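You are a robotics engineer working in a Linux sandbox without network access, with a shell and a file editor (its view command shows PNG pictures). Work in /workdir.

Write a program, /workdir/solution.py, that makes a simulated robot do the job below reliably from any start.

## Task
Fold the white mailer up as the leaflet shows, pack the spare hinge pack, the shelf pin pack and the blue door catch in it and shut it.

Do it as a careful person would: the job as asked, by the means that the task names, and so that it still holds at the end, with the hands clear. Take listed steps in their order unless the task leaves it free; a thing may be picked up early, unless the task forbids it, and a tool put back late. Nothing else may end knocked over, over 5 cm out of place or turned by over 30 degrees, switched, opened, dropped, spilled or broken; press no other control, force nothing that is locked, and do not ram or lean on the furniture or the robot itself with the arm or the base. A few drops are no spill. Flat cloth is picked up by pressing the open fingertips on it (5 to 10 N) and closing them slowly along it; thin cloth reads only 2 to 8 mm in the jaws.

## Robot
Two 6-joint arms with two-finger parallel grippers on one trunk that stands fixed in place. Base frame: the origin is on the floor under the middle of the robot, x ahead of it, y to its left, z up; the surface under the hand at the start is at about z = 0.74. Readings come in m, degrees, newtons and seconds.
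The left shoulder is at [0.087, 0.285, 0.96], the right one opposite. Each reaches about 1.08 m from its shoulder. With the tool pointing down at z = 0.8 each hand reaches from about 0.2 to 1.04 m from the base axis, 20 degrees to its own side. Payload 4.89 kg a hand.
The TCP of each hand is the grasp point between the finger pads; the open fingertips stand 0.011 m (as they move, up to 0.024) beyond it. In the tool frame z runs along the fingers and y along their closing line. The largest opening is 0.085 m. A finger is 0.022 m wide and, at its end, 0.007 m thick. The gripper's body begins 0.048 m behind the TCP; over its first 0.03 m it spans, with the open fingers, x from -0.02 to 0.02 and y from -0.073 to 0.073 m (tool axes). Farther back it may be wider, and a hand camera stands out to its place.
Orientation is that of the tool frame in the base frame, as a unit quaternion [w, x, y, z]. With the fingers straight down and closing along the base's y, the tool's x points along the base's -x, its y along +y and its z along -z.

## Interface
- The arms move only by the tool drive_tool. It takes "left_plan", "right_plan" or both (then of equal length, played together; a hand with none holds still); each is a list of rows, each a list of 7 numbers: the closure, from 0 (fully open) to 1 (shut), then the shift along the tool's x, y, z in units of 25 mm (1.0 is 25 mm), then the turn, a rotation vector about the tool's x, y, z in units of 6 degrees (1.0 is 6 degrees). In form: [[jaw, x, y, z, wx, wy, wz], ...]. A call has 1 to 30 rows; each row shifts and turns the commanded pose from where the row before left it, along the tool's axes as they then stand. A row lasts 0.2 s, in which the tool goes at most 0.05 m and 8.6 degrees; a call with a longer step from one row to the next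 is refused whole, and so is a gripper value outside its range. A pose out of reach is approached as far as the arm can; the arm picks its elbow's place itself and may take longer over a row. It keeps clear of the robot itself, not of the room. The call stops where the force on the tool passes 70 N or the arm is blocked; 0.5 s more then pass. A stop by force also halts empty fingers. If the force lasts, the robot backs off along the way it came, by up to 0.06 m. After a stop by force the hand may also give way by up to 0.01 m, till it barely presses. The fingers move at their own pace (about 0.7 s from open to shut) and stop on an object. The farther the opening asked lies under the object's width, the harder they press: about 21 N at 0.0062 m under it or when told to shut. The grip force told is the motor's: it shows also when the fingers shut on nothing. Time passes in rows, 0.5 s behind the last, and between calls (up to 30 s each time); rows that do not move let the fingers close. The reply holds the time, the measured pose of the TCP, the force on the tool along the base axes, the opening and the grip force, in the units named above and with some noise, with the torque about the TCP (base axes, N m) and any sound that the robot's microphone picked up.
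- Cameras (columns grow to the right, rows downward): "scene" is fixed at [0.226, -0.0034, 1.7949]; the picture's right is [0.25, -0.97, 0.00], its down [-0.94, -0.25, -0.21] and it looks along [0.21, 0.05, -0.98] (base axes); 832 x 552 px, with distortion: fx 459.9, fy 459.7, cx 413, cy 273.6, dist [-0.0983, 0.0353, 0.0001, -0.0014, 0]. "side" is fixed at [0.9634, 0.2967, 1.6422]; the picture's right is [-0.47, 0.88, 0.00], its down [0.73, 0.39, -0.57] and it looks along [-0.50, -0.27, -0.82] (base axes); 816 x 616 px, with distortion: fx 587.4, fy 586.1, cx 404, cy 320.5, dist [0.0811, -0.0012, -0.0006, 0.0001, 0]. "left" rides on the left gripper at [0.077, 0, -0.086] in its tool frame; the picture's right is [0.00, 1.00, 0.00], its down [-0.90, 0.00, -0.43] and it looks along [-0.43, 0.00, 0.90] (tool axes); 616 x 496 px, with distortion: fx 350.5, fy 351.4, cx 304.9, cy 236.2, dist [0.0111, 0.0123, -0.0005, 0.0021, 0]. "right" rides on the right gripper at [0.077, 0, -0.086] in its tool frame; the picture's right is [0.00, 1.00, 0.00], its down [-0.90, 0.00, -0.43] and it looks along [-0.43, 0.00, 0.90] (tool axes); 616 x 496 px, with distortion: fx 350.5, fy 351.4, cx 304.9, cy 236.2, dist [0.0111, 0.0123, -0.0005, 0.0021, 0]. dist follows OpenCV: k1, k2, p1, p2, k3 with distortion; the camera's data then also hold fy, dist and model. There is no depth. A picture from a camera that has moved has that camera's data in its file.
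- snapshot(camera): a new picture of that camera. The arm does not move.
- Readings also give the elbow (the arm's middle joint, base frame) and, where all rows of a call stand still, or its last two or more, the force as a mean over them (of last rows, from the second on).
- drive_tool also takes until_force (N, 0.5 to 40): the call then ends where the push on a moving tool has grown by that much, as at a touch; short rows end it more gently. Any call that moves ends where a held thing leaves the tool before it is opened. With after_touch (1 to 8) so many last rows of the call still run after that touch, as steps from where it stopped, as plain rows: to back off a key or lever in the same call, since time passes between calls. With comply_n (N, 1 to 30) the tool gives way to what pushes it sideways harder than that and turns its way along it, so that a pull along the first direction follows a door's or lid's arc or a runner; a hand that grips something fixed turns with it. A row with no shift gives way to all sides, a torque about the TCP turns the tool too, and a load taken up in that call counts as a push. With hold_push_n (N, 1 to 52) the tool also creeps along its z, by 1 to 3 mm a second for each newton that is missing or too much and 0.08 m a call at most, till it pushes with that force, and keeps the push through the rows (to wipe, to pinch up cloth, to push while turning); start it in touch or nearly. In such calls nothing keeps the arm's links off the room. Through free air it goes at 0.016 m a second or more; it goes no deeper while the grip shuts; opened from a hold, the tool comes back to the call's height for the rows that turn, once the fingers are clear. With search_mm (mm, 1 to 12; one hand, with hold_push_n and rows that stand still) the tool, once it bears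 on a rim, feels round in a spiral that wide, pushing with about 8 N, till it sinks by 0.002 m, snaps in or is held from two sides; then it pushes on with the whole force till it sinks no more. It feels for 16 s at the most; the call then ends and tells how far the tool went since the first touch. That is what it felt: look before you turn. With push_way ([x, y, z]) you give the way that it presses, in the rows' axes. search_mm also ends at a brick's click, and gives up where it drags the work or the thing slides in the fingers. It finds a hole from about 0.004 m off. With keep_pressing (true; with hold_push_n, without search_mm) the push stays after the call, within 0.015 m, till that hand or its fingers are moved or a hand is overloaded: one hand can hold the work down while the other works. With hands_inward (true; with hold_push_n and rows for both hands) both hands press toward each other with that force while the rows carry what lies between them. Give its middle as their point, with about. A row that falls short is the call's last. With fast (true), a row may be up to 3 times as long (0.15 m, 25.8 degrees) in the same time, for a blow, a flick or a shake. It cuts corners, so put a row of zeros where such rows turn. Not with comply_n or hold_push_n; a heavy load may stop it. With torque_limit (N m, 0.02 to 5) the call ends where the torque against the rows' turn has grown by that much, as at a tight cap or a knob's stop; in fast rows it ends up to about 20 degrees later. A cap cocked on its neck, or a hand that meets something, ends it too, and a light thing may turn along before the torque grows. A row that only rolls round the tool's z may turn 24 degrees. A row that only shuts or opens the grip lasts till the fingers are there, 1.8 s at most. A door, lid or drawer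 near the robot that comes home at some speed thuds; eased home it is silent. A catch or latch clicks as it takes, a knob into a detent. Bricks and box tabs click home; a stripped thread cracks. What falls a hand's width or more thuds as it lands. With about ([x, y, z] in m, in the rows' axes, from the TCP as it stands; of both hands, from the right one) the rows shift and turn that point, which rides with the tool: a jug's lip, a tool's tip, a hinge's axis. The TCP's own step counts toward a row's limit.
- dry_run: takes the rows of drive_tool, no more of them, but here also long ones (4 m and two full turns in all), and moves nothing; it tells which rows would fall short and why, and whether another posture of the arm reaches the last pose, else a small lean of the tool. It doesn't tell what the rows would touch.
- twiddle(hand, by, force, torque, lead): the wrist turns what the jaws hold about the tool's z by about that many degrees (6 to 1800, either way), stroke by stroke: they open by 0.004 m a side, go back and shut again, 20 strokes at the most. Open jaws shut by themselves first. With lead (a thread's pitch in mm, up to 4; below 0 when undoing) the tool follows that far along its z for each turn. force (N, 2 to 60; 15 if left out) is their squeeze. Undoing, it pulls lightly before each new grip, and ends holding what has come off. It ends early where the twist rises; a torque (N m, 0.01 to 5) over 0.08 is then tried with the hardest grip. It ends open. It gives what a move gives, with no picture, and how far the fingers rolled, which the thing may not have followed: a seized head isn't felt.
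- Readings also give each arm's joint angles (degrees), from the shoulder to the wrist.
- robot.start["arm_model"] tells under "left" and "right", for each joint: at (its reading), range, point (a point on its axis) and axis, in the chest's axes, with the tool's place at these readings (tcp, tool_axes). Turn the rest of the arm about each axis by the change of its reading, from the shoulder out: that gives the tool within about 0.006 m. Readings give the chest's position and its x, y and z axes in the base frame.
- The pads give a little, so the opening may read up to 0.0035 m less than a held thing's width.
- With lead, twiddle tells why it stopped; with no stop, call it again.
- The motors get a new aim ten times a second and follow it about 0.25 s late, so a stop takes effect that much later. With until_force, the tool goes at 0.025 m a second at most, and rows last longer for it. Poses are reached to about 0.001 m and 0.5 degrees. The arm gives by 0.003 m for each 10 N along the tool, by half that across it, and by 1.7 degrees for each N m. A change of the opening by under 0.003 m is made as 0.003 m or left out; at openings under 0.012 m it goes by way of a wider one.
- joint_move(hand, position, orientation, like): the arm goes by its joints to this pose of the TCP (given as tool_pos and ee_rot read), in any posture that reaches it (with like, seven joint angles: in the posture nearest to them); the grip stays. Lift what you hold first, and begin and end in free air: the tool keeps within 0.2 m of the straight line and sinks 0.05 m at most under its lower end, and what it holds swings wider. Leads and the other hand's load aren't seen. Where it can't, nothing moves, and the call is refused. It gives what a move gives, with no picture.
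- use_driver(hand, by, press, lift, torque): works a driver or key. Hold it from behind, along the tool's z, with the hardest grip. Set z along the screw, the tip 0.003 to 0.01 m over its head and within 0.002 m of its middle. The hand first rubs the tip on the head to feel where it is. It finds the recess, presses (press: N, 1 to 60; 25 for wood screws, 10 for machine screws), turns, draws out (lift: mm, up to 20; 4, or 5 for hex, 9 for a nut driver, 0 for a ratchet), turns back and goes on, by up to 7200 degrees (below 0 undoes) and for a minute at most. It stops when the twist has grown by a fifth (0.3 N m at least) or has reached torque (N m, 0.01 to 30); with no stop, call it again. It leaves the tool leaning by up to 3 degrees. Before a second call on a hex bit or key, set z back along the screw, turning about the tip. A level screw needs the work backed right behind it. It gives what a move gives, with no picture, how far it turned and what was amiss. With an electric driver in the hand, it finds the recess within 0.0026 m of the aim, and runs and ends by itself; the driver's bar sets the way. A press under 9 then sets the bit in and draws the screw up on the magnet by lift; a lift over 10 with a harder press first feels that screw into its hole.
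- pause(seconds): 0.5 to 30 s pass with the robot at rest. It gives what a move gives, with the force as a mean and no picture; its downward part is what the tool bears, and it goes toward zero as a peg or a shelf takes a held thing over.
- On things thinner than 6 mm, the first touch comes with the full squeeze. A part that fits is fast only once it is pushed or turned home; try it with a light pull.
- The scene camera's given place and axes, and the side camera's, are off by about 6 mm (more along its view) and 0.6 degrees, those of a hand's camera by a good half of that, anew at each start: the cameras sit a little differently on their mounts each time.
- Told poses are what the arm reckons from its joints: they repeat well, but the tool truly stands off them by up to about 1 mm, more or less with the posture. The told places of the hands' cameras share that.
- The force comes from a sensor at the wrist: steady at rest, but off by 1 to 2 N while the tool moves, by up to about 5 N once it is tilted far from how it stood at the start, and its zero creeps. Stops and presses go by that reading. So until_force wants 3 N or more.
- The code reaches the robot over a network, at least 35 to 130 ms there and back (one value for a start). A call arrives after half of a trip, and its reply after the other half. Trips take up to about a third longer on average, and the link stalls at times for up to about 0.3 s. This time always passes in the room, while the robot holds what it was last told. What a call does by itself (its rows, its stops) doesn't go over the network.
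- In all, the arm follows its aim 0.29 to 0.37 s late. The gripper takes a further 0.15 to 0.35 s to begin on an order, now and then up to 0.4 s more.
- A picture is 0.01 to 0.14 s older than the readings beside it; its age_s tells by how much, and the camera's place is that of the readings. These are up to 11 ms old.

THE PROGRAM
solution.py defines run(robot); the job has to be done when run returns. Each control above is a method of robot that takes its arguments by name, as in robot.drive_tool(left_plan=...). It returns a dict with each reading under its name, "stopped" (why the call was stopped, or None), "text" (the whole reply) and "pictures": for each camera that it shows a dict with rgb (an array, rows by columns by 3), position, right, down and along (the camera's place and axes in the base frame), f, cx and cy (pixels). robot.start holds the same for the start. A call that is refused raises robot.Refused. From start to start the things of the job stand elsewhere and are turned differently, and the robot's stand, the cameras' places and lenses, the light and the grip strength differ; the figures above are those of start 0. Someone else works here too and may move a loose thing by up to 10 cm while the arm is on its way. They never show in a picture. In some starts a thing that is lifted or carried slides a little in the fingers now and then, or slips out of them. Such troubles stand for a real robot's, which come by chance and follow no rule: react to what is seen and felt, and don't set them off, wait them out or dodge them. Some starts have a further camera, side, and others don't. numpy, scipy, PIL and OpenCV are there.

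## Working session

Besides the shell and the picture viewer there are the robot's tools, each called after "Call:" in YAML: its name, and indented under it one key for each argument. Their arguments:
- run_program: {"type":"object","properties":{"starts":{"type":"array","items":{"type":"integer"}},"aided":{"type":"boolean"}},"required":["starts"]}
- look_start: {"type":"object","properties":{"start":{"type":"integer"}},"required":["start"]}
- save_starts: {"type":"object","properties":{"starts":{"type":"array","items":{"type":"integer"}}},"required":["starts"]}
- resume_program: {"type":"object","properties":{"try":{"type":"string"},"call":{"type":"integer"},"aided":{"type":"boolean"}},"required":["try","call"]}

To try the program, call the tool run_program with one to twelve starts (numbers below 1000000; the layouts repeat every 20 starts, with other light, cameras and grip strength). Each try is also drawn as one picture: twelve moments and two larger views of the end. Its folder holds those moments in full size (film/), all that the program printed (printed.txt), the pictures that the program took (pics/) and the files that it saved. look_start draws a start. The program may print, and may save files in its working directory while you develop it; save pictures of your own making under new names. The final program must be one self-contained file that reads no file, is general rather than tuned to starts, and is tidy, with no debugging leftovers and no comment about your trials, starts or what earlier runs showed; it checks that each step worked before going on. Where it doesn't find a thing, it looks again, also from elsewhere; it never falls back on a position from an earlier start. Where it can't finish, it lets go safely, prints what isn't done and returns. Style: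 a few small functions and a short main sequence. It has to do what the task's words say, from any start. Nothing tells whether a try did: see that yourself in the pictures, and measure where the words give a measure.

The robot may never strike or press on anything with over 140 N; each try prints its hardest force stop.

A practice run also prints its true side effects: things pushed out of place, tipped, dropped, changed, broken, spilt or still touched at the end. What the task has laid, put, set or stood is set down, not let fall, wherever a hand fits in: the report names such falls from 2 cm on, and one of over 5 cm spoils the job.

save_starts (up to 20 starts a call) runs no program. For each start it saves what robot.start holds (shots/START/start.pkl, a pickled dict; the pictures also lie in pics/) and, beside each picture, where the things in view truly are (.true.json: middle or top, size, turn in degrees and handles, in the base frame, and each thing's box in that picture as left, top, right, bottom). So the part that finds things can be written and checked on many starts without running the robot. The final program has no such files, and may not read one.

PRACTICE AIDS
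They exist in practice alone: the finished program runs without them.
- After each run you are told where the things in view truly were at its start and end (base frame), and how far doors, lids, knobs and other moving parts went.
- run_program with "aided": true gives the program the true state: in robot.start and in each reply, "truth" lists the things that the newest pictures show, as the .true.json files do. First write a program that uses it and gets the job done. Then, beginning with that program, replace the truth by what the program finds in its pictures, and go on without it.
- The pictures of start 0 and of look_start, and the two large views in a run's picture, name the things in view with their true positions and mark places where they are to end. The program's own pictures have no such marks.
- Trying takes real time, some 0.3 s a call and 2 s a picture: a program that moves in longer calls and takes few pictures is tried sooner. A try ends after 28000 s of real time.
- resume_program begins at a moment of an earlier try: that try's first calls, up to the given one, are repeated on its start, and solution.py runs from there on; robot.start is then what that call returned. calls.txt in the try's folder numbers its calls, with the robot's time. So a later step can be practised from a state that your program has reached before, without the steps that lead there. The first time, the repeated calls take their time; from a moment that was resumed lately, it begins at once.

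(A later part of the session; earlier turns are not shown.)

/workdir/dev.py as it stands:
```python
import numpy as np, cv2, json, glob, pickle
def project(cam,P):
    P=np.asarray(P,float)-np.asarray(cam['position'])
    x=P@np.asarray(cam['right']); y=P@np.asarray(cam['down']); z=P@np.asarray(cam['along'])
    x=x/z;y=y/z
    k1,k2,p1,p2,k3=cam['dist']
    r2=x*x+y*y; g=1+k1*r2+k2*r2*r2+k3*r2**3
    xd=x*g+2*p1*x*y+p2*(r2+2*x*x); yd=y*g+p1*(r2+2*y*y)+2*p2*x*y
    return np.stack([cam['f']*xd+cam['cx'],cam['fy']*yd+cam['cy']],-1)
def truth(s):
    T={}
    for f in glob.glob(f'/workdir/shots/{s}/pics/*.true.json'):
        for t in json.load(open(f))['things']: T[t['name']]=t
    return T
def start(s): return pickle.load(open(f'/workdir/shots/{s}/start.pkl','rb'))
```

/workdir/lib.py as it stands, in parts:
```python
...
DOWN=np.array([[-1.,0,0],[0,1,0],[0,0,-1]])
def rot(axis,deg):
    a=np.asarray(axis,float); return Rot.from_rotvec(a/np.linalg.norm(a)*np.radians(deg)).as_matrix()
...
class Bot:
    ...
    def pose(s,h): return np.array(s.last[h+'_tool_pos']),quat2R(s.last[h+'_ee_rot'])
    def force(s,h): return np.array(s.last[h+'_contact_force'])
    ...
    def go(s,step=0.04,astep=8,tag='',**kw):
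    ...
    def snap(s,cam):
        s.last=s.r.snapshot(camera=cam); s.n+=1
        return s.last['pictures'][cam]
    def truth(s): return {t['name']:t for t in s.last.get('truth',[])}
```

Call:
run_program:
  starts: [0]
  aided: true

```text
start 0: the program ran to its end; ended at 15 s after 12 calls; force stops 0; side effects: none; picture: runs/002_start0/film.png
truly, at the start (base frame, m): white mailer middle [0.435, 0.068, 0.741], turned -96.0 degrees; spare hinge pack middle [0.367, 0.415, 0.75], turned -146.0 degrees; white mailer inside top [0.439, 0.068, 0.743], turned -96.0 degrees; shelf pin pack middle [0.624, -0.235, 0.749], turned 66.0 degrees; blue door catch middle [0.368, -0.217, 0.748], turned 28.0 degrees; white mailer right lid wing middle [0.619, -0.071, 0.741], turned to 0.0 degrees (shut 90.0, open 0.0); white mailer right back ear middle [0.519, -0.075, 0.741], turned to 0.0 degrees (shut 90.0, open 0.0); white mailer left lid wing middle [0.642, 0.169, 0.741], turned to 0.0 degrees (shut 90.0, open 0.0); white mailer left back ear middle [0.545, 0.193, 0.741], turned to 0.0 degrees (shut 90.0, open 0.0); white mailer left inner wall middle [0.456, 0.276, 0.741], turned to 0.0 degrees (shut 90.0, open 0.0); top tray middle [0.55, 0.64, 0.755], turned -90.0 degrees; white mailer right inner wall middle [0.415, -0.14, 0.741], turned to 0.0 degrees (shut 90.0, open 0.0); white mailer right wall top middle [0.418, -0.106, 0.741], turned to 0.0 degrees (shut 90.0, open 0.0); white mailer left wall top middle [0.452, 0.242, 0.741], turned to 0.0 degrees (shut 90.0, open 0.0); mailer leaflet middle [0.88, 0.112, 0.873], turned -89.0 degrees; white mailer right outer wall middle [0.422, -0.071, 0.741], turned to 0.0 degrees (shut 90.0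, open 0.0)
truly, at the end (base frame, m): white mailer middle [0.435, 0.068, 0.741], turned -96.0 degrees; spare hinge pack middle [0.367, 0.415, 0.75], turned -146.0 degrees; white mailer inside top [0.439, 0.068, 0.743], turned -96.0 degrees; shelf pin pack middle [0.624, -0.235, 0.749], turned 66.0 degrees; blue door catch middle [0.368, -0.217, 0.748], turned 28.0 degrees; white mailer back wall middle [0.533, 0.059, 0.741], turned to -0.0 degrees (shut 90.0, open 0.0); white mailer right back ear middle [0.519, -0.075, 0.741], turned to 0.0 degrees (shut 90.0, open 0.0); white mailer lid middle [0.629, 0.049, 0.741], turned to -0.0 degrees (shut 90.0, open 0.0); white mailer right lid wing middle [0.619, -0.071, 0.741], turned to 0.0 degrees (shut 90.0, open 0.0); white mailer right wall top middle [0.418, -0.106, 0.741], turned to 0.0 degrees (shut 90.0, open 0.0); white mailer right inner wall middle [0.415, -0.14, 0.741], turned to 0.0 degrees (shut 90.0, open 0.0); white mailer right outer wall middle [0.422, -0.071, 0.741], turned to 0.0 degrees (shut 90.0, open 0.0); white mailer left back ear middle [0.545, 0.193, 0.741], turned to 0.0 degrees (shut 90.0, open 0.0); white mailer tuck flap middle [0.721, 0.04, 0.741], turned to -0.0 degrees (shut 90.0, open 0.0); white mailer left lid wing middle [0.642, 0.169, 0.741], turned to 0.0 degrees (shut 90.0, open 0.0); white mailer left outer wall middle [0.449, 0.207, 0.741], turned to 0.0 degrees (shut 90.0, open 0.0)
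truly, parts that move: white mailer right lid wing turns from 90 (shut) to 0 (open) degrees: 0 at the start, 0 to 0 on the way, 0 at the end; white mailer right back ear turns from 90 (shut) to 0 (open) degrees: 0 at the start, 0 to 0 on the way, 0 at the end; white mailer left lid wing turns from 90 (shut) to 0 (open) degrees: 0 at the start, 0 to 0 on the way, 0 at the end; white mailer left back ear turns from 90 (shut) to 0 (open) degrees: 0 at the start, 0 to 0 on the way, 0 at the end; white mailer left inner wall turns from 90 (shut) to 0 (open) degrees: 0 at the start, 0 to 0 on the way, 0 at the end; white mailer right inner wall turns from 90 (shut) to 0 (open) degrees: 0 at the start, 0 to 0 on the way, 0 at the end; white mailer right wall top turns from 90 (shut) to 0 (open) degrees: 0 at the start, 0 to 0 on the way, 0 at the end; white mailer left wall top turns from 90 (shut) to 0 (open) degrees: 0 at the start, 0 to 0 on the way, 0 at the end
ht_grasp_force: 0.0
right_joint angles: [5.4, 15.2, 0.0, 84.1, 99.3, 90.0, 5.4]
right_elbow: [0.1701, -0.4031, 1.3699]
left joints allow a turn about the tool's z of: [190.0, -160.0]
chest position: [0.0001, -0.0, 0.9599]
chest axes: [[1.0, -0.0001, 0.0], [0.0001, 1.0, 0.0001], [0.0, -0.0001, 1.0]]
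dict_keys(['stopped', 'text', 'clock', 'left_tool_pos', 'left_ee_rot', 'left_contact_force', 'left_moment', 'left_gripper_width', 'left_grasp_force', 'left_joint angles', 'left_elbow', 'right_tool_pos', 'right_ee_rot', 'right_contact_force', 'right_moment', 'right_gripper_width', 'right_grasp_force', 'right_joint angles', 'right_elbow', "left joints allow a turn about the tool's z of", 'chest position', 'chest axes', 'truth', 'pictures']) []
[3]  left t=4.1 err=[-0.8 -0.1  0.1] ang=0.2 F=[0.1 0.  0.1] w=84.7 stop=None
[[ 0.  1.  0.]
 [ 0.  0. -1.]
 [-1.  0. -0.]]
[[ 0. -1.  0.]
 [ 0.  0. -1.]
 [ 1.  0.  0.]]
[[-2.22044605e-16  1.00000000e+00  0.00000000e+00]
 [ 4.30511097e-01  9.55926664e-17 -9.02585284e-01]
 [-9.02585284e-01 -2.00414193e-16 -4.30511097e-01]]
[4]  left t=7.6 err=[ 0.   0.7 -0.4] ang=0.2 F=[ 2.5  0.5 -3.4] w=84.7 stop=None
[4]  right t=7.6 err=[-0.8  0.3  0.3] ang=0.3 F=[-0.2 -0.1  0.2] w=85.3 stop=None
clock: 7.6
left_tool_pos: [0.55, 0.0207, 0.9796]
left_ee_rot: [0.379, 0.598, 0.597, -0.377]
left_contact_force: [2.5, 0.5, -3.4]
left_moment: [-0.44, 0.15, -0.32]
left_gripper_width: 0.0847
left_grasp_force: 0.1
left_joint angles: [5.4, 20.4, 0.0, 118.4, 150.3, 25.9, -77.5]
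left_elbow: [0.2072, 0.399, 1.358]
right_tool_pos: [0.5492, -0.1197, 0.9803]
right_ee_rot: [0.001, 0.708, -0.706, 0.002]
right_contact_force: [-0.2, -0.1, 0.2]
right_moment: [-0.02, -0.01, 0.0]
right_gripper_width: 0.0853
right_grasp_force: 0.1
right_joint angles: [18.1, 13.2, 0.0, 99.6, 112.8, 90.2, -72.1]
right_elbow: [0.1501, -0.383, 1.374]
left joints allow a turn about the tool's z of: [90.0, -250.0]
right joints allow a turn about the tool's z of: [240.0, -100.0]
chest position: [-0.0, 0.0001, 0.9599]
chest axes: [[1.0, 0.0, 0.0001], [0.0, 1.0, 0.0], [-0.0001, 0.0, 1.0]]
[6]  right t=10.0 err=[0.3 0.5 0.1] ang=0.3 F=[ 0.   0.2 -0.1] w=43.2 stop=None
[8]  right t=11.6 err=[0.3 0.5 0.2] ang=0.3 F=[-0.2  0.2 -0.1] w=0.0 stop=None
[10]  right t=14.7 err=[-0.2  0.4  0.5] ang=0.3 F=[ 0.  -0.2 -0.2] w=0.0 stop=None
taken
left hand would fall short: row 1 (row 1: the arm would meet the other arm; short by 0.684 m and 0.0 degrees; no clear posture reaches the last pose from here)
```

```bash
cd /workdir; ls -R runs/002_start0 | head -40; head -c 900 runs/002_start0/printed.txt; cat runs/002_start0/calls.txt | cut -c1-200; python3 - <<'E'
from PIL import Image
import glob
fs=sorted(glob.glob('/workdir/runs/002_start0/pics/*left.png'))
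print(fs)
Image.open(fs[-5]).rotate(180).resize((1232,992),Image.LANCZOS).save('/workdir/pics/a.png')
W=Image.new('RGB',(1232,992))
for i,f in enumerate(fs[-4:]): W.paste(Image.open(f).rotate(180),((i%2)*616,(i//2)*496))
W.save('/workdir/pics/b.png')
E
```

```text
runs/002_start0:
calls.txt
film
film.png
pics
printed.txt
solution.py

runs/002_start0/film:
00_0s.png
01_0s.png
02_8s.png
03_8s.png
04_8s.png
05_8s.png
06_15s.png
07_15s.png
08_15s.png
09_15s.png
10_15s.png
11_15s.png

runs/002_start0/pics:
000_left.json
000_left.png
000_right.json
000_right.png
000_scene.json
000_scene.png
000_side.json
000_side.png
002_left.json
002_left.png
006_left.json
006_left.png
008_left.json
008_left.png
010_left.json
010_left.png
013_left.json
/workdir/runs/002_start0 ['.link', 'solution.py', 'printed.txt', 'pics']
<class 'list'> [{'name': 'white mailer', 'centre': [0.435, 0.068, 0.741], 'size': [0.216, 0.133, 0.003], 'yaw': -96.0, 'tilt': 0, 'foot_top_z': [0.74, 0.743]}, {'name': 'spare hinge pack', 'centre': [0.367, 0.415, 0.75], 'size': [0.105, 0.05, 0.02], 'yaw': -146.0, 'tilt': 0, 'foot_top_z': [0.74, 0.76]}, {'name': '
[1]  left t=2.4 err=[-0.3  0.1 -0.4] ang=0.1 F=[-1.2  0.1  0.4] w=0.0 stop=None
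clock: 2.4
left_tool_pos: [0.7397, 0.1101, 0.9696]
left_ee_rot: [0.259, -0.001, 0.966, 0.0]
left_contact_force: [-1.2, 0.1, 0.4]
left_moment: [-0.02, -0.12, 0.0]
left_gripper_width: 0.0
left_grasp_force: 16.9
left_joint angles: [16.9, 28.3, 0.0, 92.8, 150.0, 98.4, 14.8]
left_elbow: [0.2508, 0.3552, 1.3339]
right_tool_pos: [0.6429, -0.2307, 1.0644]
right_ee_rot: [0.0, 0.0, 1.0, 0.0]
right_contact_force: [-0.4, -0.2, -0.3]
right_1 2.4 s drive_tool
2 2.4 s snapshot
3 4.1 s drive_tool
4 7.6 s drive_tool
5 7.6 s snapshot
6 10.0 s drive_tool
7 10.0 s snapshot
8 11.6 s drive_tool
9 11.6 s snapshot
10 14.7 s drive_tool
11 14.8 s snapshot
12 14.8 s dry_run
['/workdir/runs/002_start0/pics/000_left.png', '/workdir/runs/002_start0/pics/002_left.png', '/workdir/runs/002_start0/pics/006_left.png', '/workdir/runs/002_start0/pics/008_left.png', '/workdir/runs/002_start0/pics/010_left.png', '/workdir/runs/002_start0/pics/013_left.png']
```

View /workdir/pics/a.png

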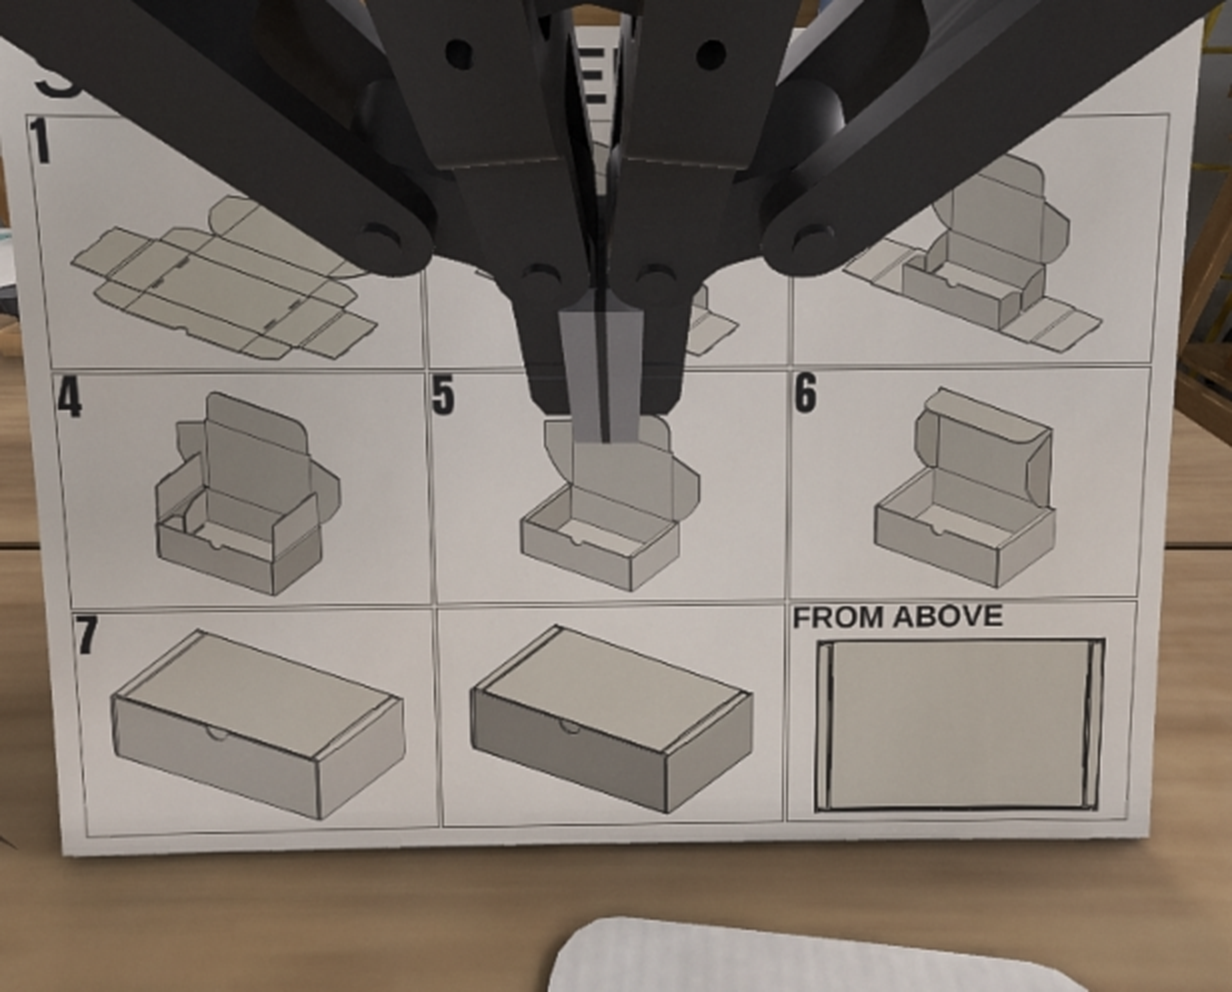

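View /workdir/pics/b.png

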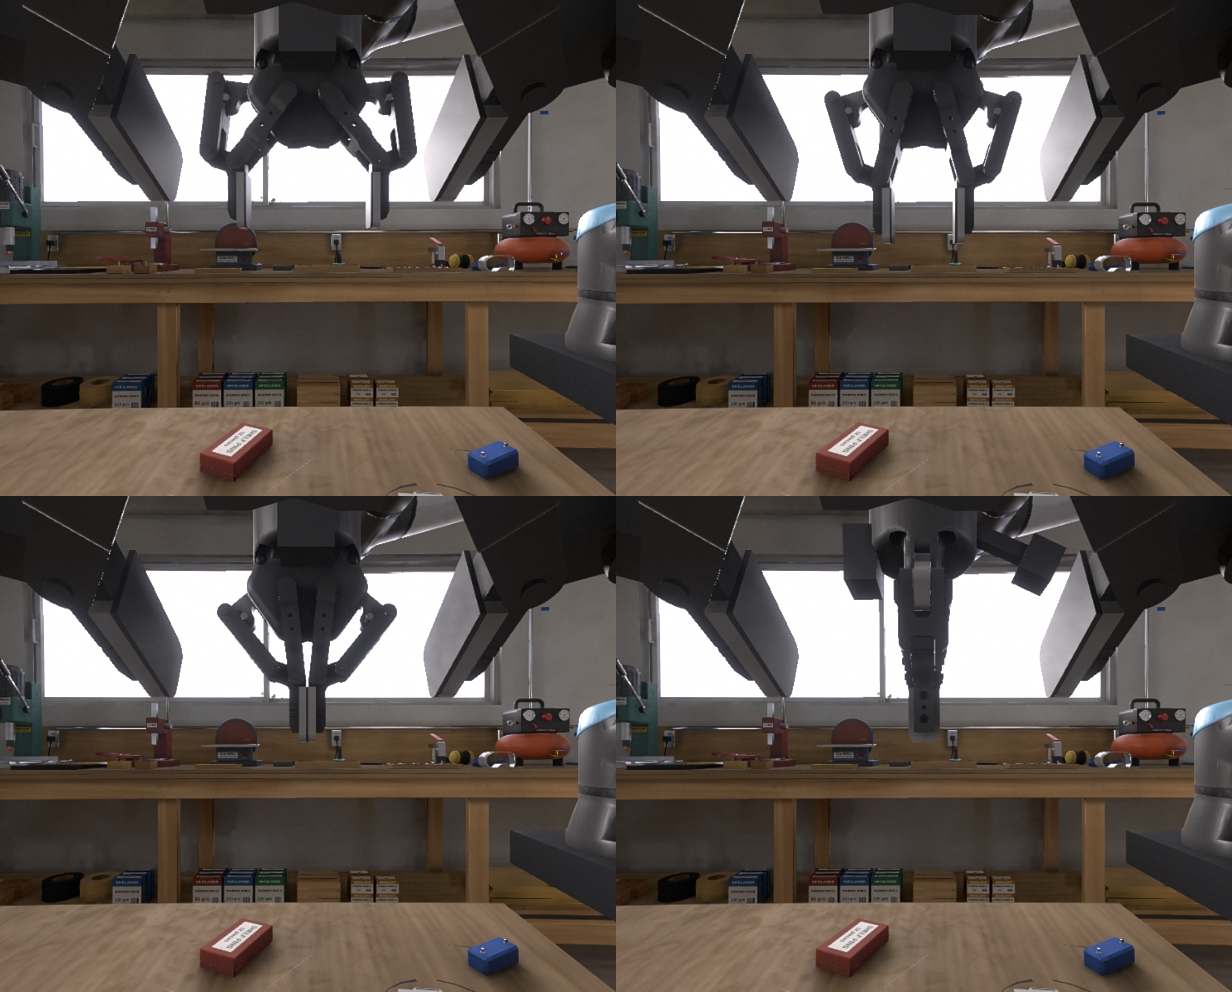

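```bash
cd /workdir; python3 - <<'E'
from dev import *
from lib import *
out=[]
for n,R,ax,off in (('006',rot([0,0,1],90)@DOWN,1,0.011),('010',rot([0,0,1],90)@DOWN,1,0.011),('013',DOWN,0,0.0)):
    cam=json.load(open(f'runs/002_start0/pics/{n}_left.json')); im=cv2.imread(f'runs/002_start0/pics/{n}_left.png')
    im=(255*(im/255.)**0.55).astype(np.uint8)
    a,z=np.meshgrid(np.arange(-0.1,0.1,0.0004),np.arange(-0.16,0.04,0.0004))
    P=np.array([0.55,-0.12+off,0.98])+a[...,None]*R[:,ax]+z[...,None]*R[:,2]
    px=project(cam,P).astype(np.float32)
    o=cv2.remap(im,px[...,0],px[...,1],cv2.INTER_CUBIC)
    for k in range(0,500,25):
        c=(0,0,255) if k==250 else (0,200,200)
        o[::4,k]=c
        o[k,::4]=(0,0,255) if k==400 else (0,200,200)
    out.append(o)
cv2.imwrite('pics/a.png',np.hstack(out))
E
```

```text
(no output)
```

View /workdir/pics/a.png

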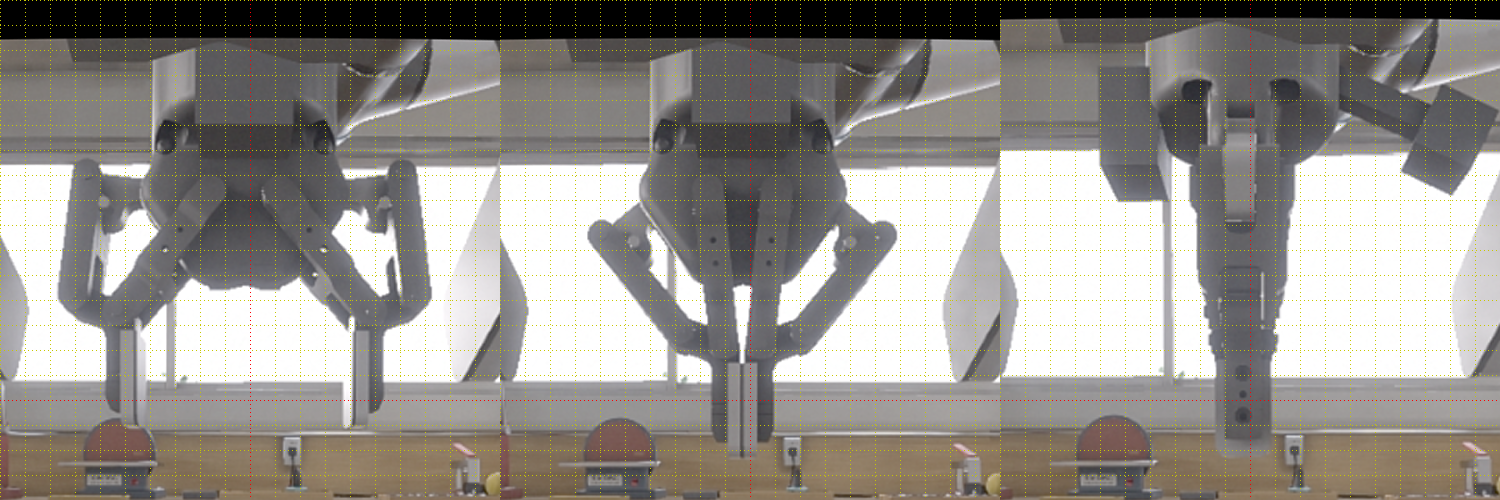

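```bash
cd /workdir
cat >> lib.py <<'E'
SHORT={'front wall':'F','back wall':'B','lid':'lid','tuck flap':'tuck'}
for sd in ('left','right'):
    for a,c in (('front ear','fe'),('back ear','be'),('outer wall','ow'),('wall top','wt'),('inner wall','iw'),('lid wing','wing')): SHORT[sd+' '+a]=sd[0].upper()+c
def show(b,tag='',cams=()):
    T={}
    for c in cams:
        b.snap(c); T.update(b.truth())
    T.update(b.truth())
    m=T.get('white mailer',{})
    print('   ##',tag,m.get('centre'),m.get('yaw'),m.get('tilt'),' '.join(f"{v}={T['white mailer '+k]['now']:.0f}" for k,v in SHORT.items() if 'white mailer '+k in T))
    return T
class Frame:
    def __init__(s,x,y,yaw,z=0.74): s.o=np.array([x,y,z]); s.R=rot([0,0,1],yaw); s.yaw=yaw
    def p(s,x,y,z): return s.o+s.R@np.array([x,y,z])/1000
    def inv(s,p): return s.R.T@(np.asarray(p)-s.o)*1000
    def d(s,*v): return s.R@np.array(v,float)
    def tip(s,pt,R,jaw=1.0,off=(0,0,24)):
        Rw=s.R@R
        return (s.p(*pt)-Rw@np.array(off)/1000,Rw,jaw)
def tool(cam,lean=0,to=0):
    """mailer-frame tool: camera side toward azimuth cam (deg from +X); body leaning by lean toward azimuth to"""
    c=np.radians(cam); x=np.array([np.cos(c),np.sin(c),0]); z=np.array([0,0,-1.])
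    R=np.stack([x,np.cross(z,x),z],1); t=np.radians(to)
    return rot([-np.sin(t),np.cos(t),0],lean)@R
E
cat > solution.py <<'E'
import sys,os
sys.path.insert(0,'/workdir')
from lib import *
def run(robot):
    b=Bot(robot)
    M=Frame(0.435,0.068,-95.6)
    RL=tool(-90,30,180); RR=tool(0)
    b.go(left=[M.tip((-20,0,100),RL),M.tip((-20,0,15),RL)],right=[M.tip((260,0,100),RR),M.tip((260,0,10),RR)])
    show(b,'',('scene','side'))
    b.go(left=M.tip((-20,0,-5),RL),until_force=4,step=0.002)
    print(M.inv(b.pose('left')[0]+b.pose('left')[1]@[0,0,0.024]))
    b.go(left=(None,None),hold_push_n=10,keep_pressing=True,push_way=list(b.cmd['left'][1].T@[0,0,-1.]))
    print(b.last['text'])
    b.go(right=M.tip((260,0,-5),RR),until_force=4,step=0.002)
    z=M.inv(b.pose('right')[0]+b.pose('right')[1]@[0,0,0.024]); print(z, b.force('left'))
    b.go(right=(None,None))
    z=M.inv(b.pose('right')[0]+b.pose('right')[1]@[0,0,0.024]); print(z, b.force('left'))
    for zz in (-0.5,0,0.5,1):
        b.go(right=M.tip((260,0,zz),RR))
    b.go(right=M.tip((260,0,0.5),RR))
    for x in (253,252,251,250.5,250,249.5):
        b.go(right=M.tip((x,0,0.5),RR)); show(b)
    for a in (2,4,7,10,15,20):
        L=130
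        b.go(right=M.tip((249.5-L*(1-np.cos(np.radians(a))),0,0.5+L*np.sin(np.radians(a))),RR),step=0.002); show(b)
    show(b,'',('scene','side','right'))
E
```

```text
(no output)
```

Call:
run_program:
  starts: [0]
  aided: true

```text
start 0: the program ran to its end; ended at 29 s after 27 calls; force stops 0; side effects: spares box is still touched; picture: runs/003_start0/film.png
truly, at the start (base frame, m): white mailer middle [0.435, 0.068, 0.741], turned -96.0 degrees; spare hinge pack middle [0.367, 0.415, 0.75], turned -146.0 degrees; white mailer inside top [0.439, 0.068, 0.743], turned -96.0 degrees; shelf pin pack middle [0.624, -0.235, 0.749], turned 66.0 degrees; blue door catch middle [0.368, -0.217, 0.748], turned 28.0 degrees; white mailer right lid wing middle [0.619, -0.071, 0.741], turned to 0.0 degrees (shut 90.0, open 0.0); white mailer right back ear middle [0.519, -0.075, 0.741], turned to 0.0 degrees (shut 90.0, open 0.0); white mailer left lid wing middle [0.642, 0.169, 0.741], turned to 0.0 degrees (shut 90.0, open 0.0); white mailer left back ear middle [0.545, 0.193, 0.741], turned to 0.0 degrees (shut 90.0, open 0.0); white mailer left inner wall middle [0.456, 0.276, 0.741], turned to 0.0 degrees (shut 90.0, open 0.0); top tray middle [0.55, 0.64, 0.755], turned -90.0 degrees; white mailer right inner wall middle [0.415, -0.14, 0.741], turned to 0.0 degrees (shut 90.0, open 0.0); white mailer right wall top middle [0.418, -0.106, 0.741], turned to 0.0 degrees (shut 90.0, open 0.0); white mailer left wall top middle [0.452, 0.242, 0.741], turned to 0.0 degrees (shut 90.0, open 0.0); mailer leaflet middle [0.88, 0.112, 0.873], turned -89.0 degrees; white mailer right outer wall middle [0.422, -0.071, 0.741], turned to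 0.0 degrees (shut 90.0, open 0.0)
truly, at the end (base frame, m): white mailer middle [0.436, 0.068, 0.741], turned -96.0 degrees; spare hinge pack middle [0.367, 0.415, 0.75], turned -146.0 degrees; white mailer inside top [0.439, 0.068, 0.743], turned -96.0 degrees; shelf pin pack middle [0.624, -0.235, 0.749], turned 66.0 degrees; blue door catch middle [0.368, -0.217, 0.748], turned 28.0 degrees; white mailer right inner wall middle [0.415, -0.14, 0.742], turned to -0.0 degrees (shut 90.0, open 0.0); white mailer right wall top middle [0.419, -0.106, 0.742], turned to -0.0 degrees (shut 90.0, open 0.0); white mailer front wall middle [0.338, 0.078, 0.741], turned to 0.0 degrees (shut 90.0, open 0.0); white mailer back wall middle [0.533, 0.059, 0.741], turned to 0.0 degrees (shut 90.0, open 0.0); white mailer left outer wall middle [0.449, 0.207, 0.741], turned to 0.0 degrees (shut 90.0, open 0.0); white mailer right outer wall middle [0.422, -0.071, 0.742], turned to 0.3 degrees (shut 90.0, open 0.0); white mailer left front ear middle [0.352, 0.212, 0.741], turned to 0.0 degrees (shut 90.0, open 0.0); white mailer left back ear middle [0.545, 0.193, 0.741], turned to 0.0 degrees (shut 90.0, open 0.0); white mailer left wall top middle [0.453, 0.242, 0.741], turned to -0.0 degrees (shut 90.0, open 0.0); white mailer right front ear middle [0.326, -0.057, 0.741], turned to 0.0 degrees (shut 90.0, open 0.0); white mailer right back ear middle [0.519, -0.075, 0.741], turned to 0.0 degrees (shut 90.0, open 0.0)
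truly, parts that move: white mailer right lid wing turns from 90 (shut) to 0 (open) degrees: 0 at the start, 0 to 0 on the way, 0 at the end; white mailer right back ear turns from 90 (shut) to 0 (open) degrees: 0 at the start, 0 to 0 on the way, 0 at the end; white mailer left lid wing turns from 90 (shut) to 0 (open) degrees: 0 at the start, 0 to 0 on the way, 0 at the end; white mailer left back ear turns from 90 (shut) to 0 (open) degrees: 0 at the start, 0 to 0 on the way, 0 at the end; white mailer left inner wall turns from 90 (shut) to 0 (open) degrees: 0 at the start, 0 to 0 on the way, 0 at the end; white mailer right inner wall turns from 90 (shut) to 0 (open) degrees: 0 at the start, 0 to 0 on the way, -0 at the end; white mailer right wall top turns from 90 (shut) to 0 (open) degrees: 0 at the start, 0 to 0 on the way, -0 at the end; white mailer left wall top turns from 90 (shut) to 0 (open) degrees: 0 at the start, 0 to 0 on the way, -0 at the end
1] w=0.0 stop=None
[11]  right t=13.4 err=[-0.6 -0.6 -0.2] ang=0.3 F=[-0.1  0.  -0.1] w=0.0 stop=None
[12]  right t=14.2 err=[-0.1 -0.4  0. ] ang=0.3 F=[-0.3 -0.1  0. ] w=0.0 stop=None
[13]  right t=15.1 err=[-0.2 -0.2 -0.1] ang=0.3 F=[-0.1 -0.2 -0.7] w=0.0 stop=None
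   ##  [0.435, 0.068, 0.741] -96.0 0 F=0 B=0 Lfe=0 Lbe=0 Low=0 Lwt=-0 Rfe=0 Rbe=0 Row=0 Rwt=-0 Riw=-0
[14]  right t=16.0 err=[0.2 0.3 0. ] ang=0.3 F=[-0.2 -0.1 -0.8] w=0.0 stop=None
   ##  [0.435, 0.068, 0.741] -96.0 0 F=0 B=0 Lfe=0 Lbe=0 Low=0 Lwt=-0 Rfe=0 Rbe=0 Row=0 Rwt=-0 Riw=-0
[15]  right t=16.9 err=[-0.2  0.1 -0.1] ang=0.3 F=[-0.1 -0.3 -0.6] w=0.0 stop=None
   ##  [0.435, 0.068, 0.741] -96.0 0 F=0 B=0 Lfe=0 Lbe=0 Low=0 Lwt=-0 Rfe=0 Rbe=0 Row=0 Rwt=-0 Riw=-0
[16]  right t=17.8 err=[-0.2 -0.5 -0.1] ang=0.3 F=[-0.1 -0.6 -0.6] w=0.0 stop=None
   ##  [0.435, 0.068, 0.741] -96.0 0 F=0 B=0 Lfe=0 Lbe=0 Low=0 Lwt=-0 Rfe=0 Rbe=0 Row=0 Rwt=-0 Riw=-0
[17]  right t=18.7 err=[0.1 0.2 0.2] ang=0.3 F=[-0.1 -0.9 -0.6] w=0.0 stop=None
   ##  [0.436, 0.068, 0.741] -96.0 0 F=0 B=0 Lfe=0 Lbe=0 Low=0 Lwt=-0 Rfe=0 Rbe=0 Row=0 Rwt=-0 Riw=-0
[18]  right t=19.6 err=[ 0.  -0.4  0.2] ang=0.3 F=[-0.3 -1.3 -0.5] w=0.0 stop=None
   ##  [0.436, 0.068, 0.741] -96.0 0 F=0 B=0 Lfe=0 Lbe=0 Low=0 Lwt=-0 Rfe=0 Rbe=0 Row=0 Rwt=-0 Riw=0
[19]  right t=20.9 err=[-0.3 -0.6 -0.6] ang=0.3 F=[ 0.2 -0.4 -0.4] w=0.0 stop=None
   ##  [0.436, 0.068, 0.741] -96.0 0 F=0 B=0 Lfe=0 Lbe=0 Low=0 Lwt=-0 Rfe=0 Rbe=0 Row=0 Rwt=0 Riw=0
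[20]  right t=22.2 err=[ 0.1 -0.5  0. ] ang=0.3 F=[ 0.1  0.4 -0.6] w=0.0 stop=None
   ##  [0.436, 0.068, 0.741] -96.0 0 F=0 B=0 Lfe=0 Lbe=0 Low=0 Lwt=-0 Rfe=0 Rbe=0 Row=0 Rwt=-0 Riw=-0
[21]  right t=23.7 err=[-0.2 -0.5 -0.8] ang=0.3 F=[-0.2 -0.4 -0.5] w=0.0 stop=None
   ##  [0.436, 0.068, 0.741] -96.0 0 F=0 B=0 Lfe=-0 Lbe=0 Low=0 Lwt=-0 Rfe=0 Rbe=0 Row=0 Rwt=-0 Riw=-0
[22]  right t=25.2 err=[-0.   0.  -0.5] ang=0.3 F=[ 0.3  0.  -0.1] w=0.0 stop=None
   ##  [0.436, 0.068, 0.741] -96.0 0 F=0 B=0 Lfe=-0 Lbe=0 Low=0 Lwt=-0 Rfe=0 Rbe=0 Row=0 Rwt=-0 Riw=-0
[23]  right t=27.1 err=[ 0.   0.  -0.4] ang=0.3 F=[ 0.   0.  -0.2] w=0.0 stop=None
   ##  [0.436, 0.068, 0.741] -96.0 0 F=0 B=0 Lfe=0 Lbe=0 Low=0 Lwt=-0 Rfe=0 Rbe=0 Row=0 Rwt=-0 Riw=-0
[24]  right t=29.0 err=[ 0.4  0.5 -0.9] ang=0.3 F=[-0.1  0.2 -0.5] w=0.0 stop=None
   ##  [0.436, 0.068, 0.741] -96.0 0 F=0 B=0 Lfe=0 Lbe=0 Low=0 Lwt=-0 Rfe=0 Rbe=0 Row=0 Rwt=-0 Riw=-0
   ##  [0.436, 0.068, 0.741] -96.0 0 F=0 B=0 Lfe=0 Lbe=0 Low=0 Lwt=-0 Rfe=0 Rbe=0 Row=0 Rwt=-0 Riw=-0
```

```bash
cd /workdir; head -42 runs/003_start0/printed.txt | grep -v -e joint -e elbow -e chest | cut -c1-200; ls runs/003_start0/film runs/003_start0/pics | tr '\n' ' '; ls -la runs/003_start0; python3 -c "
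from PIL import Image
print(Image.open('runs/003_start0/film.png').size)"
```

```text
[1]  left t=3.5 err=[-0.6  0.1 -0.2] ang=0.1 F=[ 1.9  0.4 -1.5] w=0.0 stop=None
[1]  right t=3.5 err=[0.3 0.5 0.1] ang=0.3 F=[ 0.1  0.3 -0.2] w=0.0 stop=None
   ##  [0.435, 0.068, 0.741] -96.0 0 F=0 B=-0 Lfe=-0 Lbe=0 Low=0 Lwt=0 Rfe=-0 Rbe=0 Row=0 Rwt=0 Riw=0
[4]  left t=5.8 err=[-0.   0.6  9.9] ang=0.1 F=[ 2.1  0.1 -0.4] w=0.0 stop=stopped in row 8 (left hand): the force on the tool changed by as much as was asked; the commanded pose now lies on the row's
[-20.57195496  -0.04541421   4.90152938]
[5]  left t=6.7 err=[-0.1  0.1 -0.8] ang=0.0 F=[0.5 0.1 5.9] w=0.0 stop=None
clock: 6.7
left_tool_pos: [0.438, 0.1005, 0.7649]
left_ee_rot: [-0.012, 0.047, 0.965, -0.258]
left_contact_force: [0.5, 0.1, 5.9]
left_still pressing with: 10
left_moment: [-0.11, 0.25, -0.14]
left_gripper_width: 0.0
left_grasp_force: 16.9
right_tool_pos: [0.4096, -0.1904, 0.7742]
right_ee_rot: [-0.001, -0.67, 0.742, -0.002]
right_contact_force: [0.2, 0.1, 0.2]
right_moment: [-0.03, 0.03, -0.02]
right_gripper_width: 0.0
right_grasp_force: 17.0
[6]  right t=8.9 err=[-0.2  0.4  5. ] ang=0.3 F=[ 0.3  0.  -0.1] w=0.0 stop=stopped in row 8 (right hand): the force on the tool changed by as much as was asked; the commanded pose now lies on the row
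[ 2.59697207e+02 -2.26899123e-01  4.80256938e-05] [-0.3  0.3  9. ]
[7]  right t=9.8 err=[0. 0. 0.] ang=0.1 F=[-0.2 -0.1  0.1] w=0.0 stop=None
[ 2.59729532e+02 -1.91398317e-01  1.92102198e-04] [-0.4  0.2  9. ]
[8]  right t=10.7 err=[-0.2  0.4  0.5] ang=0.3 F=[ 0.2 -0.1  0.1] w=0.0 stop=None
[9]  right t=11.6 err=[-0.2  0.4  0. ] ang=0.3 F=[ 0.1 -0.1  0. ] w=0.0 stop=None
[10]  right t=12.5 err=[-0.2  0.4 -0.5] ang=0.3 F=[ 0.2  0.  -0.1] w=0.0 stop=None
[11]  right t=13.4 err=[-0.6 -0.6 -0.2] ang=0.3 F=[-0.1  0.  -0.1] w=0.0 stop=None
[12]  right t=14.2 err=[-0.1 -0.4  0. ] ang=0.3 F=[-0.3 -0.1  0. ] w=0.0 stop=None
[13]  right t=15.1 err=[-0.2 -0.2 -0.1] ang=0.3 F=[-0.1 -0.2 -0.7] w=0.0 stop=None
   ##  [0.435, 0.068, 0.741] -96.0 0 F=0 B=0 Lfe=0 Lbe=0 Low=0 Lwt=-0 Rfe=0 Rbe=0 Row=0 Rwt=-0 Riw=-0
[14]  right t=16.0 err=[0.2 0.3 0. ] ang=0.3 F=[-0.2 -0.1 -0.8] w=0.0 stop=None
   ##  [0.435, 0.068, 0.741] -96.0 0 F=0 B=0 Lfe=0 Lbe=0 Low=0 Lwt=-0 Rfe=0 Rbe=0 Row=0 Rwt=-0 Riw=-0
[15]  right t=16.9 err=[-0.2  0.1 -0.1] ang=0.3 F=[-0.1 -0.3 -0.6] w=0.0 stop=None
   ##  [0.435, 0.068, 0.741] -96.0 0 F=0 B=0 Lfe=0 Lbe=0 Low=0 Lwt=-0 Rfe=0 Rbe=0 Row=0 Rwt=-0 Riw=-0
runs/003_start0/film: 00_0s.png 01_4s.png 02_4s.png 03_9s.png 04_14s.png 05_14s.png 06_20s.png 07_20s.png 08_25s.png 09_29s.png 10_29s.png 11_29s.png  runs/003_start0/pics: 000_left.json 000_left.png 000_right.json 000_right.png 000_scene.json 000_scene.png 000_side.json 000_side.png 002_scene.json 002_scene.png 003_side.json 003_side.png 029_scene.json 029_scene.png 030_side.json 030_side.png 031_right.json 031_right.png total 1188
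drwxr-xr-x 4 agent agent    4096 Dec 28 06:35 .
drwxr-xr-x 4 agent agent    4096 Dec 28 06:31 ..
-rw-r--r-- 1 agent agent     541 Jan  1  1970 calls.txt
drwxr-xr-x 2 agent agent    4096 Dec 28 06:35 film
-rw-r--r-- 1 agent agent 1181703 Jan  1  1970 film.png
drwxr-xr-x 2 agent agent    4096 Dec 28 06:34 pics
-rw-r--r-- 1 agent agent    4612 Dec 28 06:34 printed.txt
-rw-r--r-- 1 agent agent    1236 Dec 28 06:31 solution.py
(1280, 1000)
```

View /workdir/runs/003_start0/film.png

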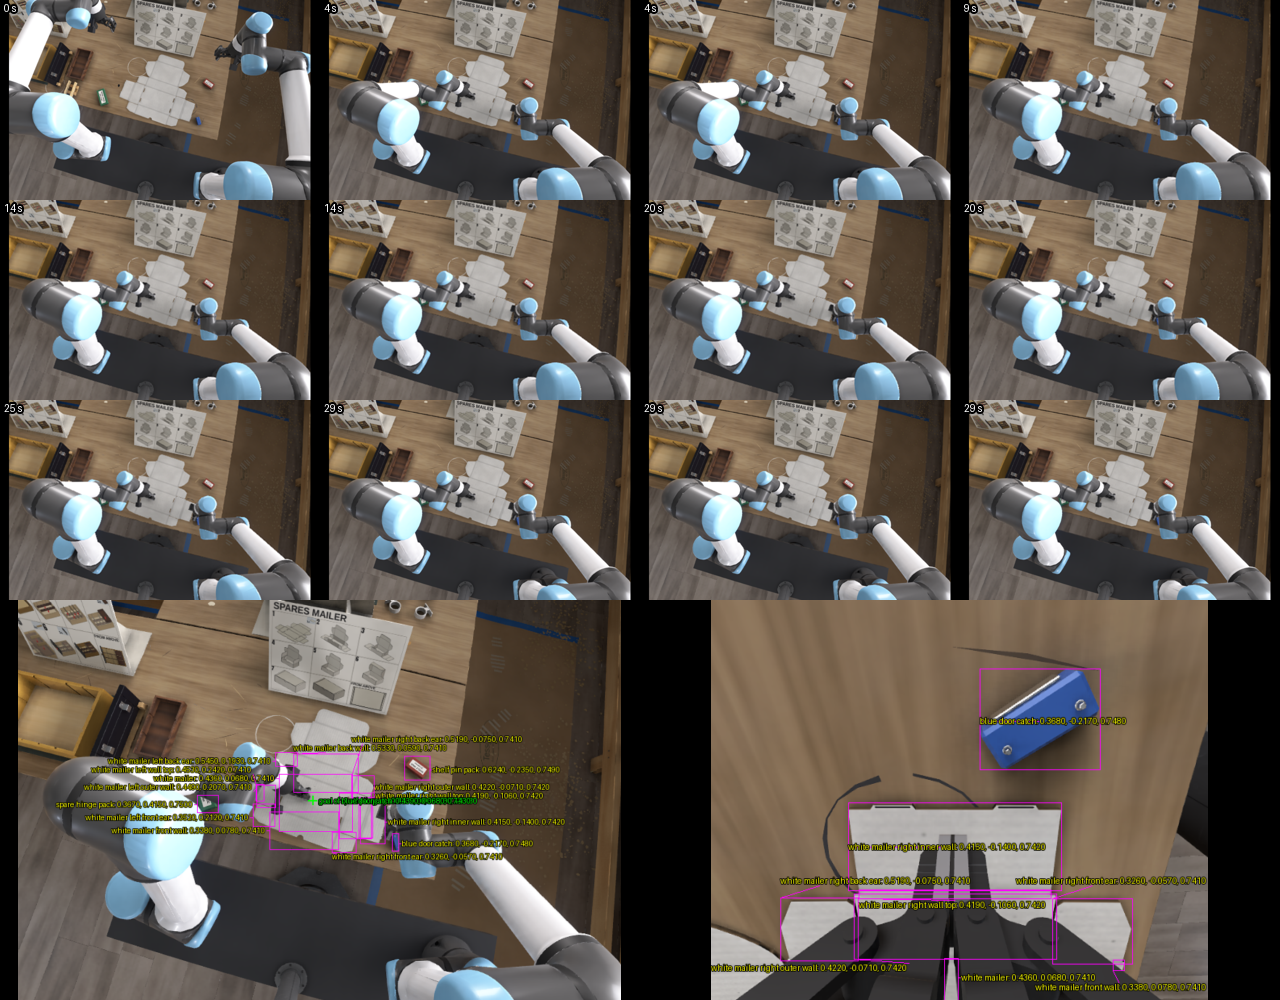

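```bash
cd /workdir; sed -n 17,21p runs/003_start0/calls.txt; sed -i "s/stop={s.last\['stopped'\]}\")/{'' if not s.last['stopped'] else 'STOP '+s.last['stopped'][:70]}\")/" lib.py; cat > solution.py <<'E'
import sys,os,time
sys.path.insert(0,'/workdir')
from lib import *
def run(robot):
    b=Bot(robot); t0=time.time()
    M=Frame(0.435,0.068,-95.6)
    RL=tool(-90,30,180); RR=tool(0)
    for x in (248,246):
        b.go(right=M.tip((x,0,0.5),RR)); show(b)
    for a in (1,2,4,7,10,15,20,30,40):
        L=127
        b.go(right=M.tip((246-L*(1-np.cos(np.radians(a))),0,0.5+L*np.sin(np.radians(a))),RR),step=0.004); show(b)
    print(time.time()-t0)
E
```

```text
17 18.7 s drive_tool
18 19.6 s drive_tool
19 20.9 s drive_tool
20 22.2 s drive_tool
21 23.7 s drive_tool
```

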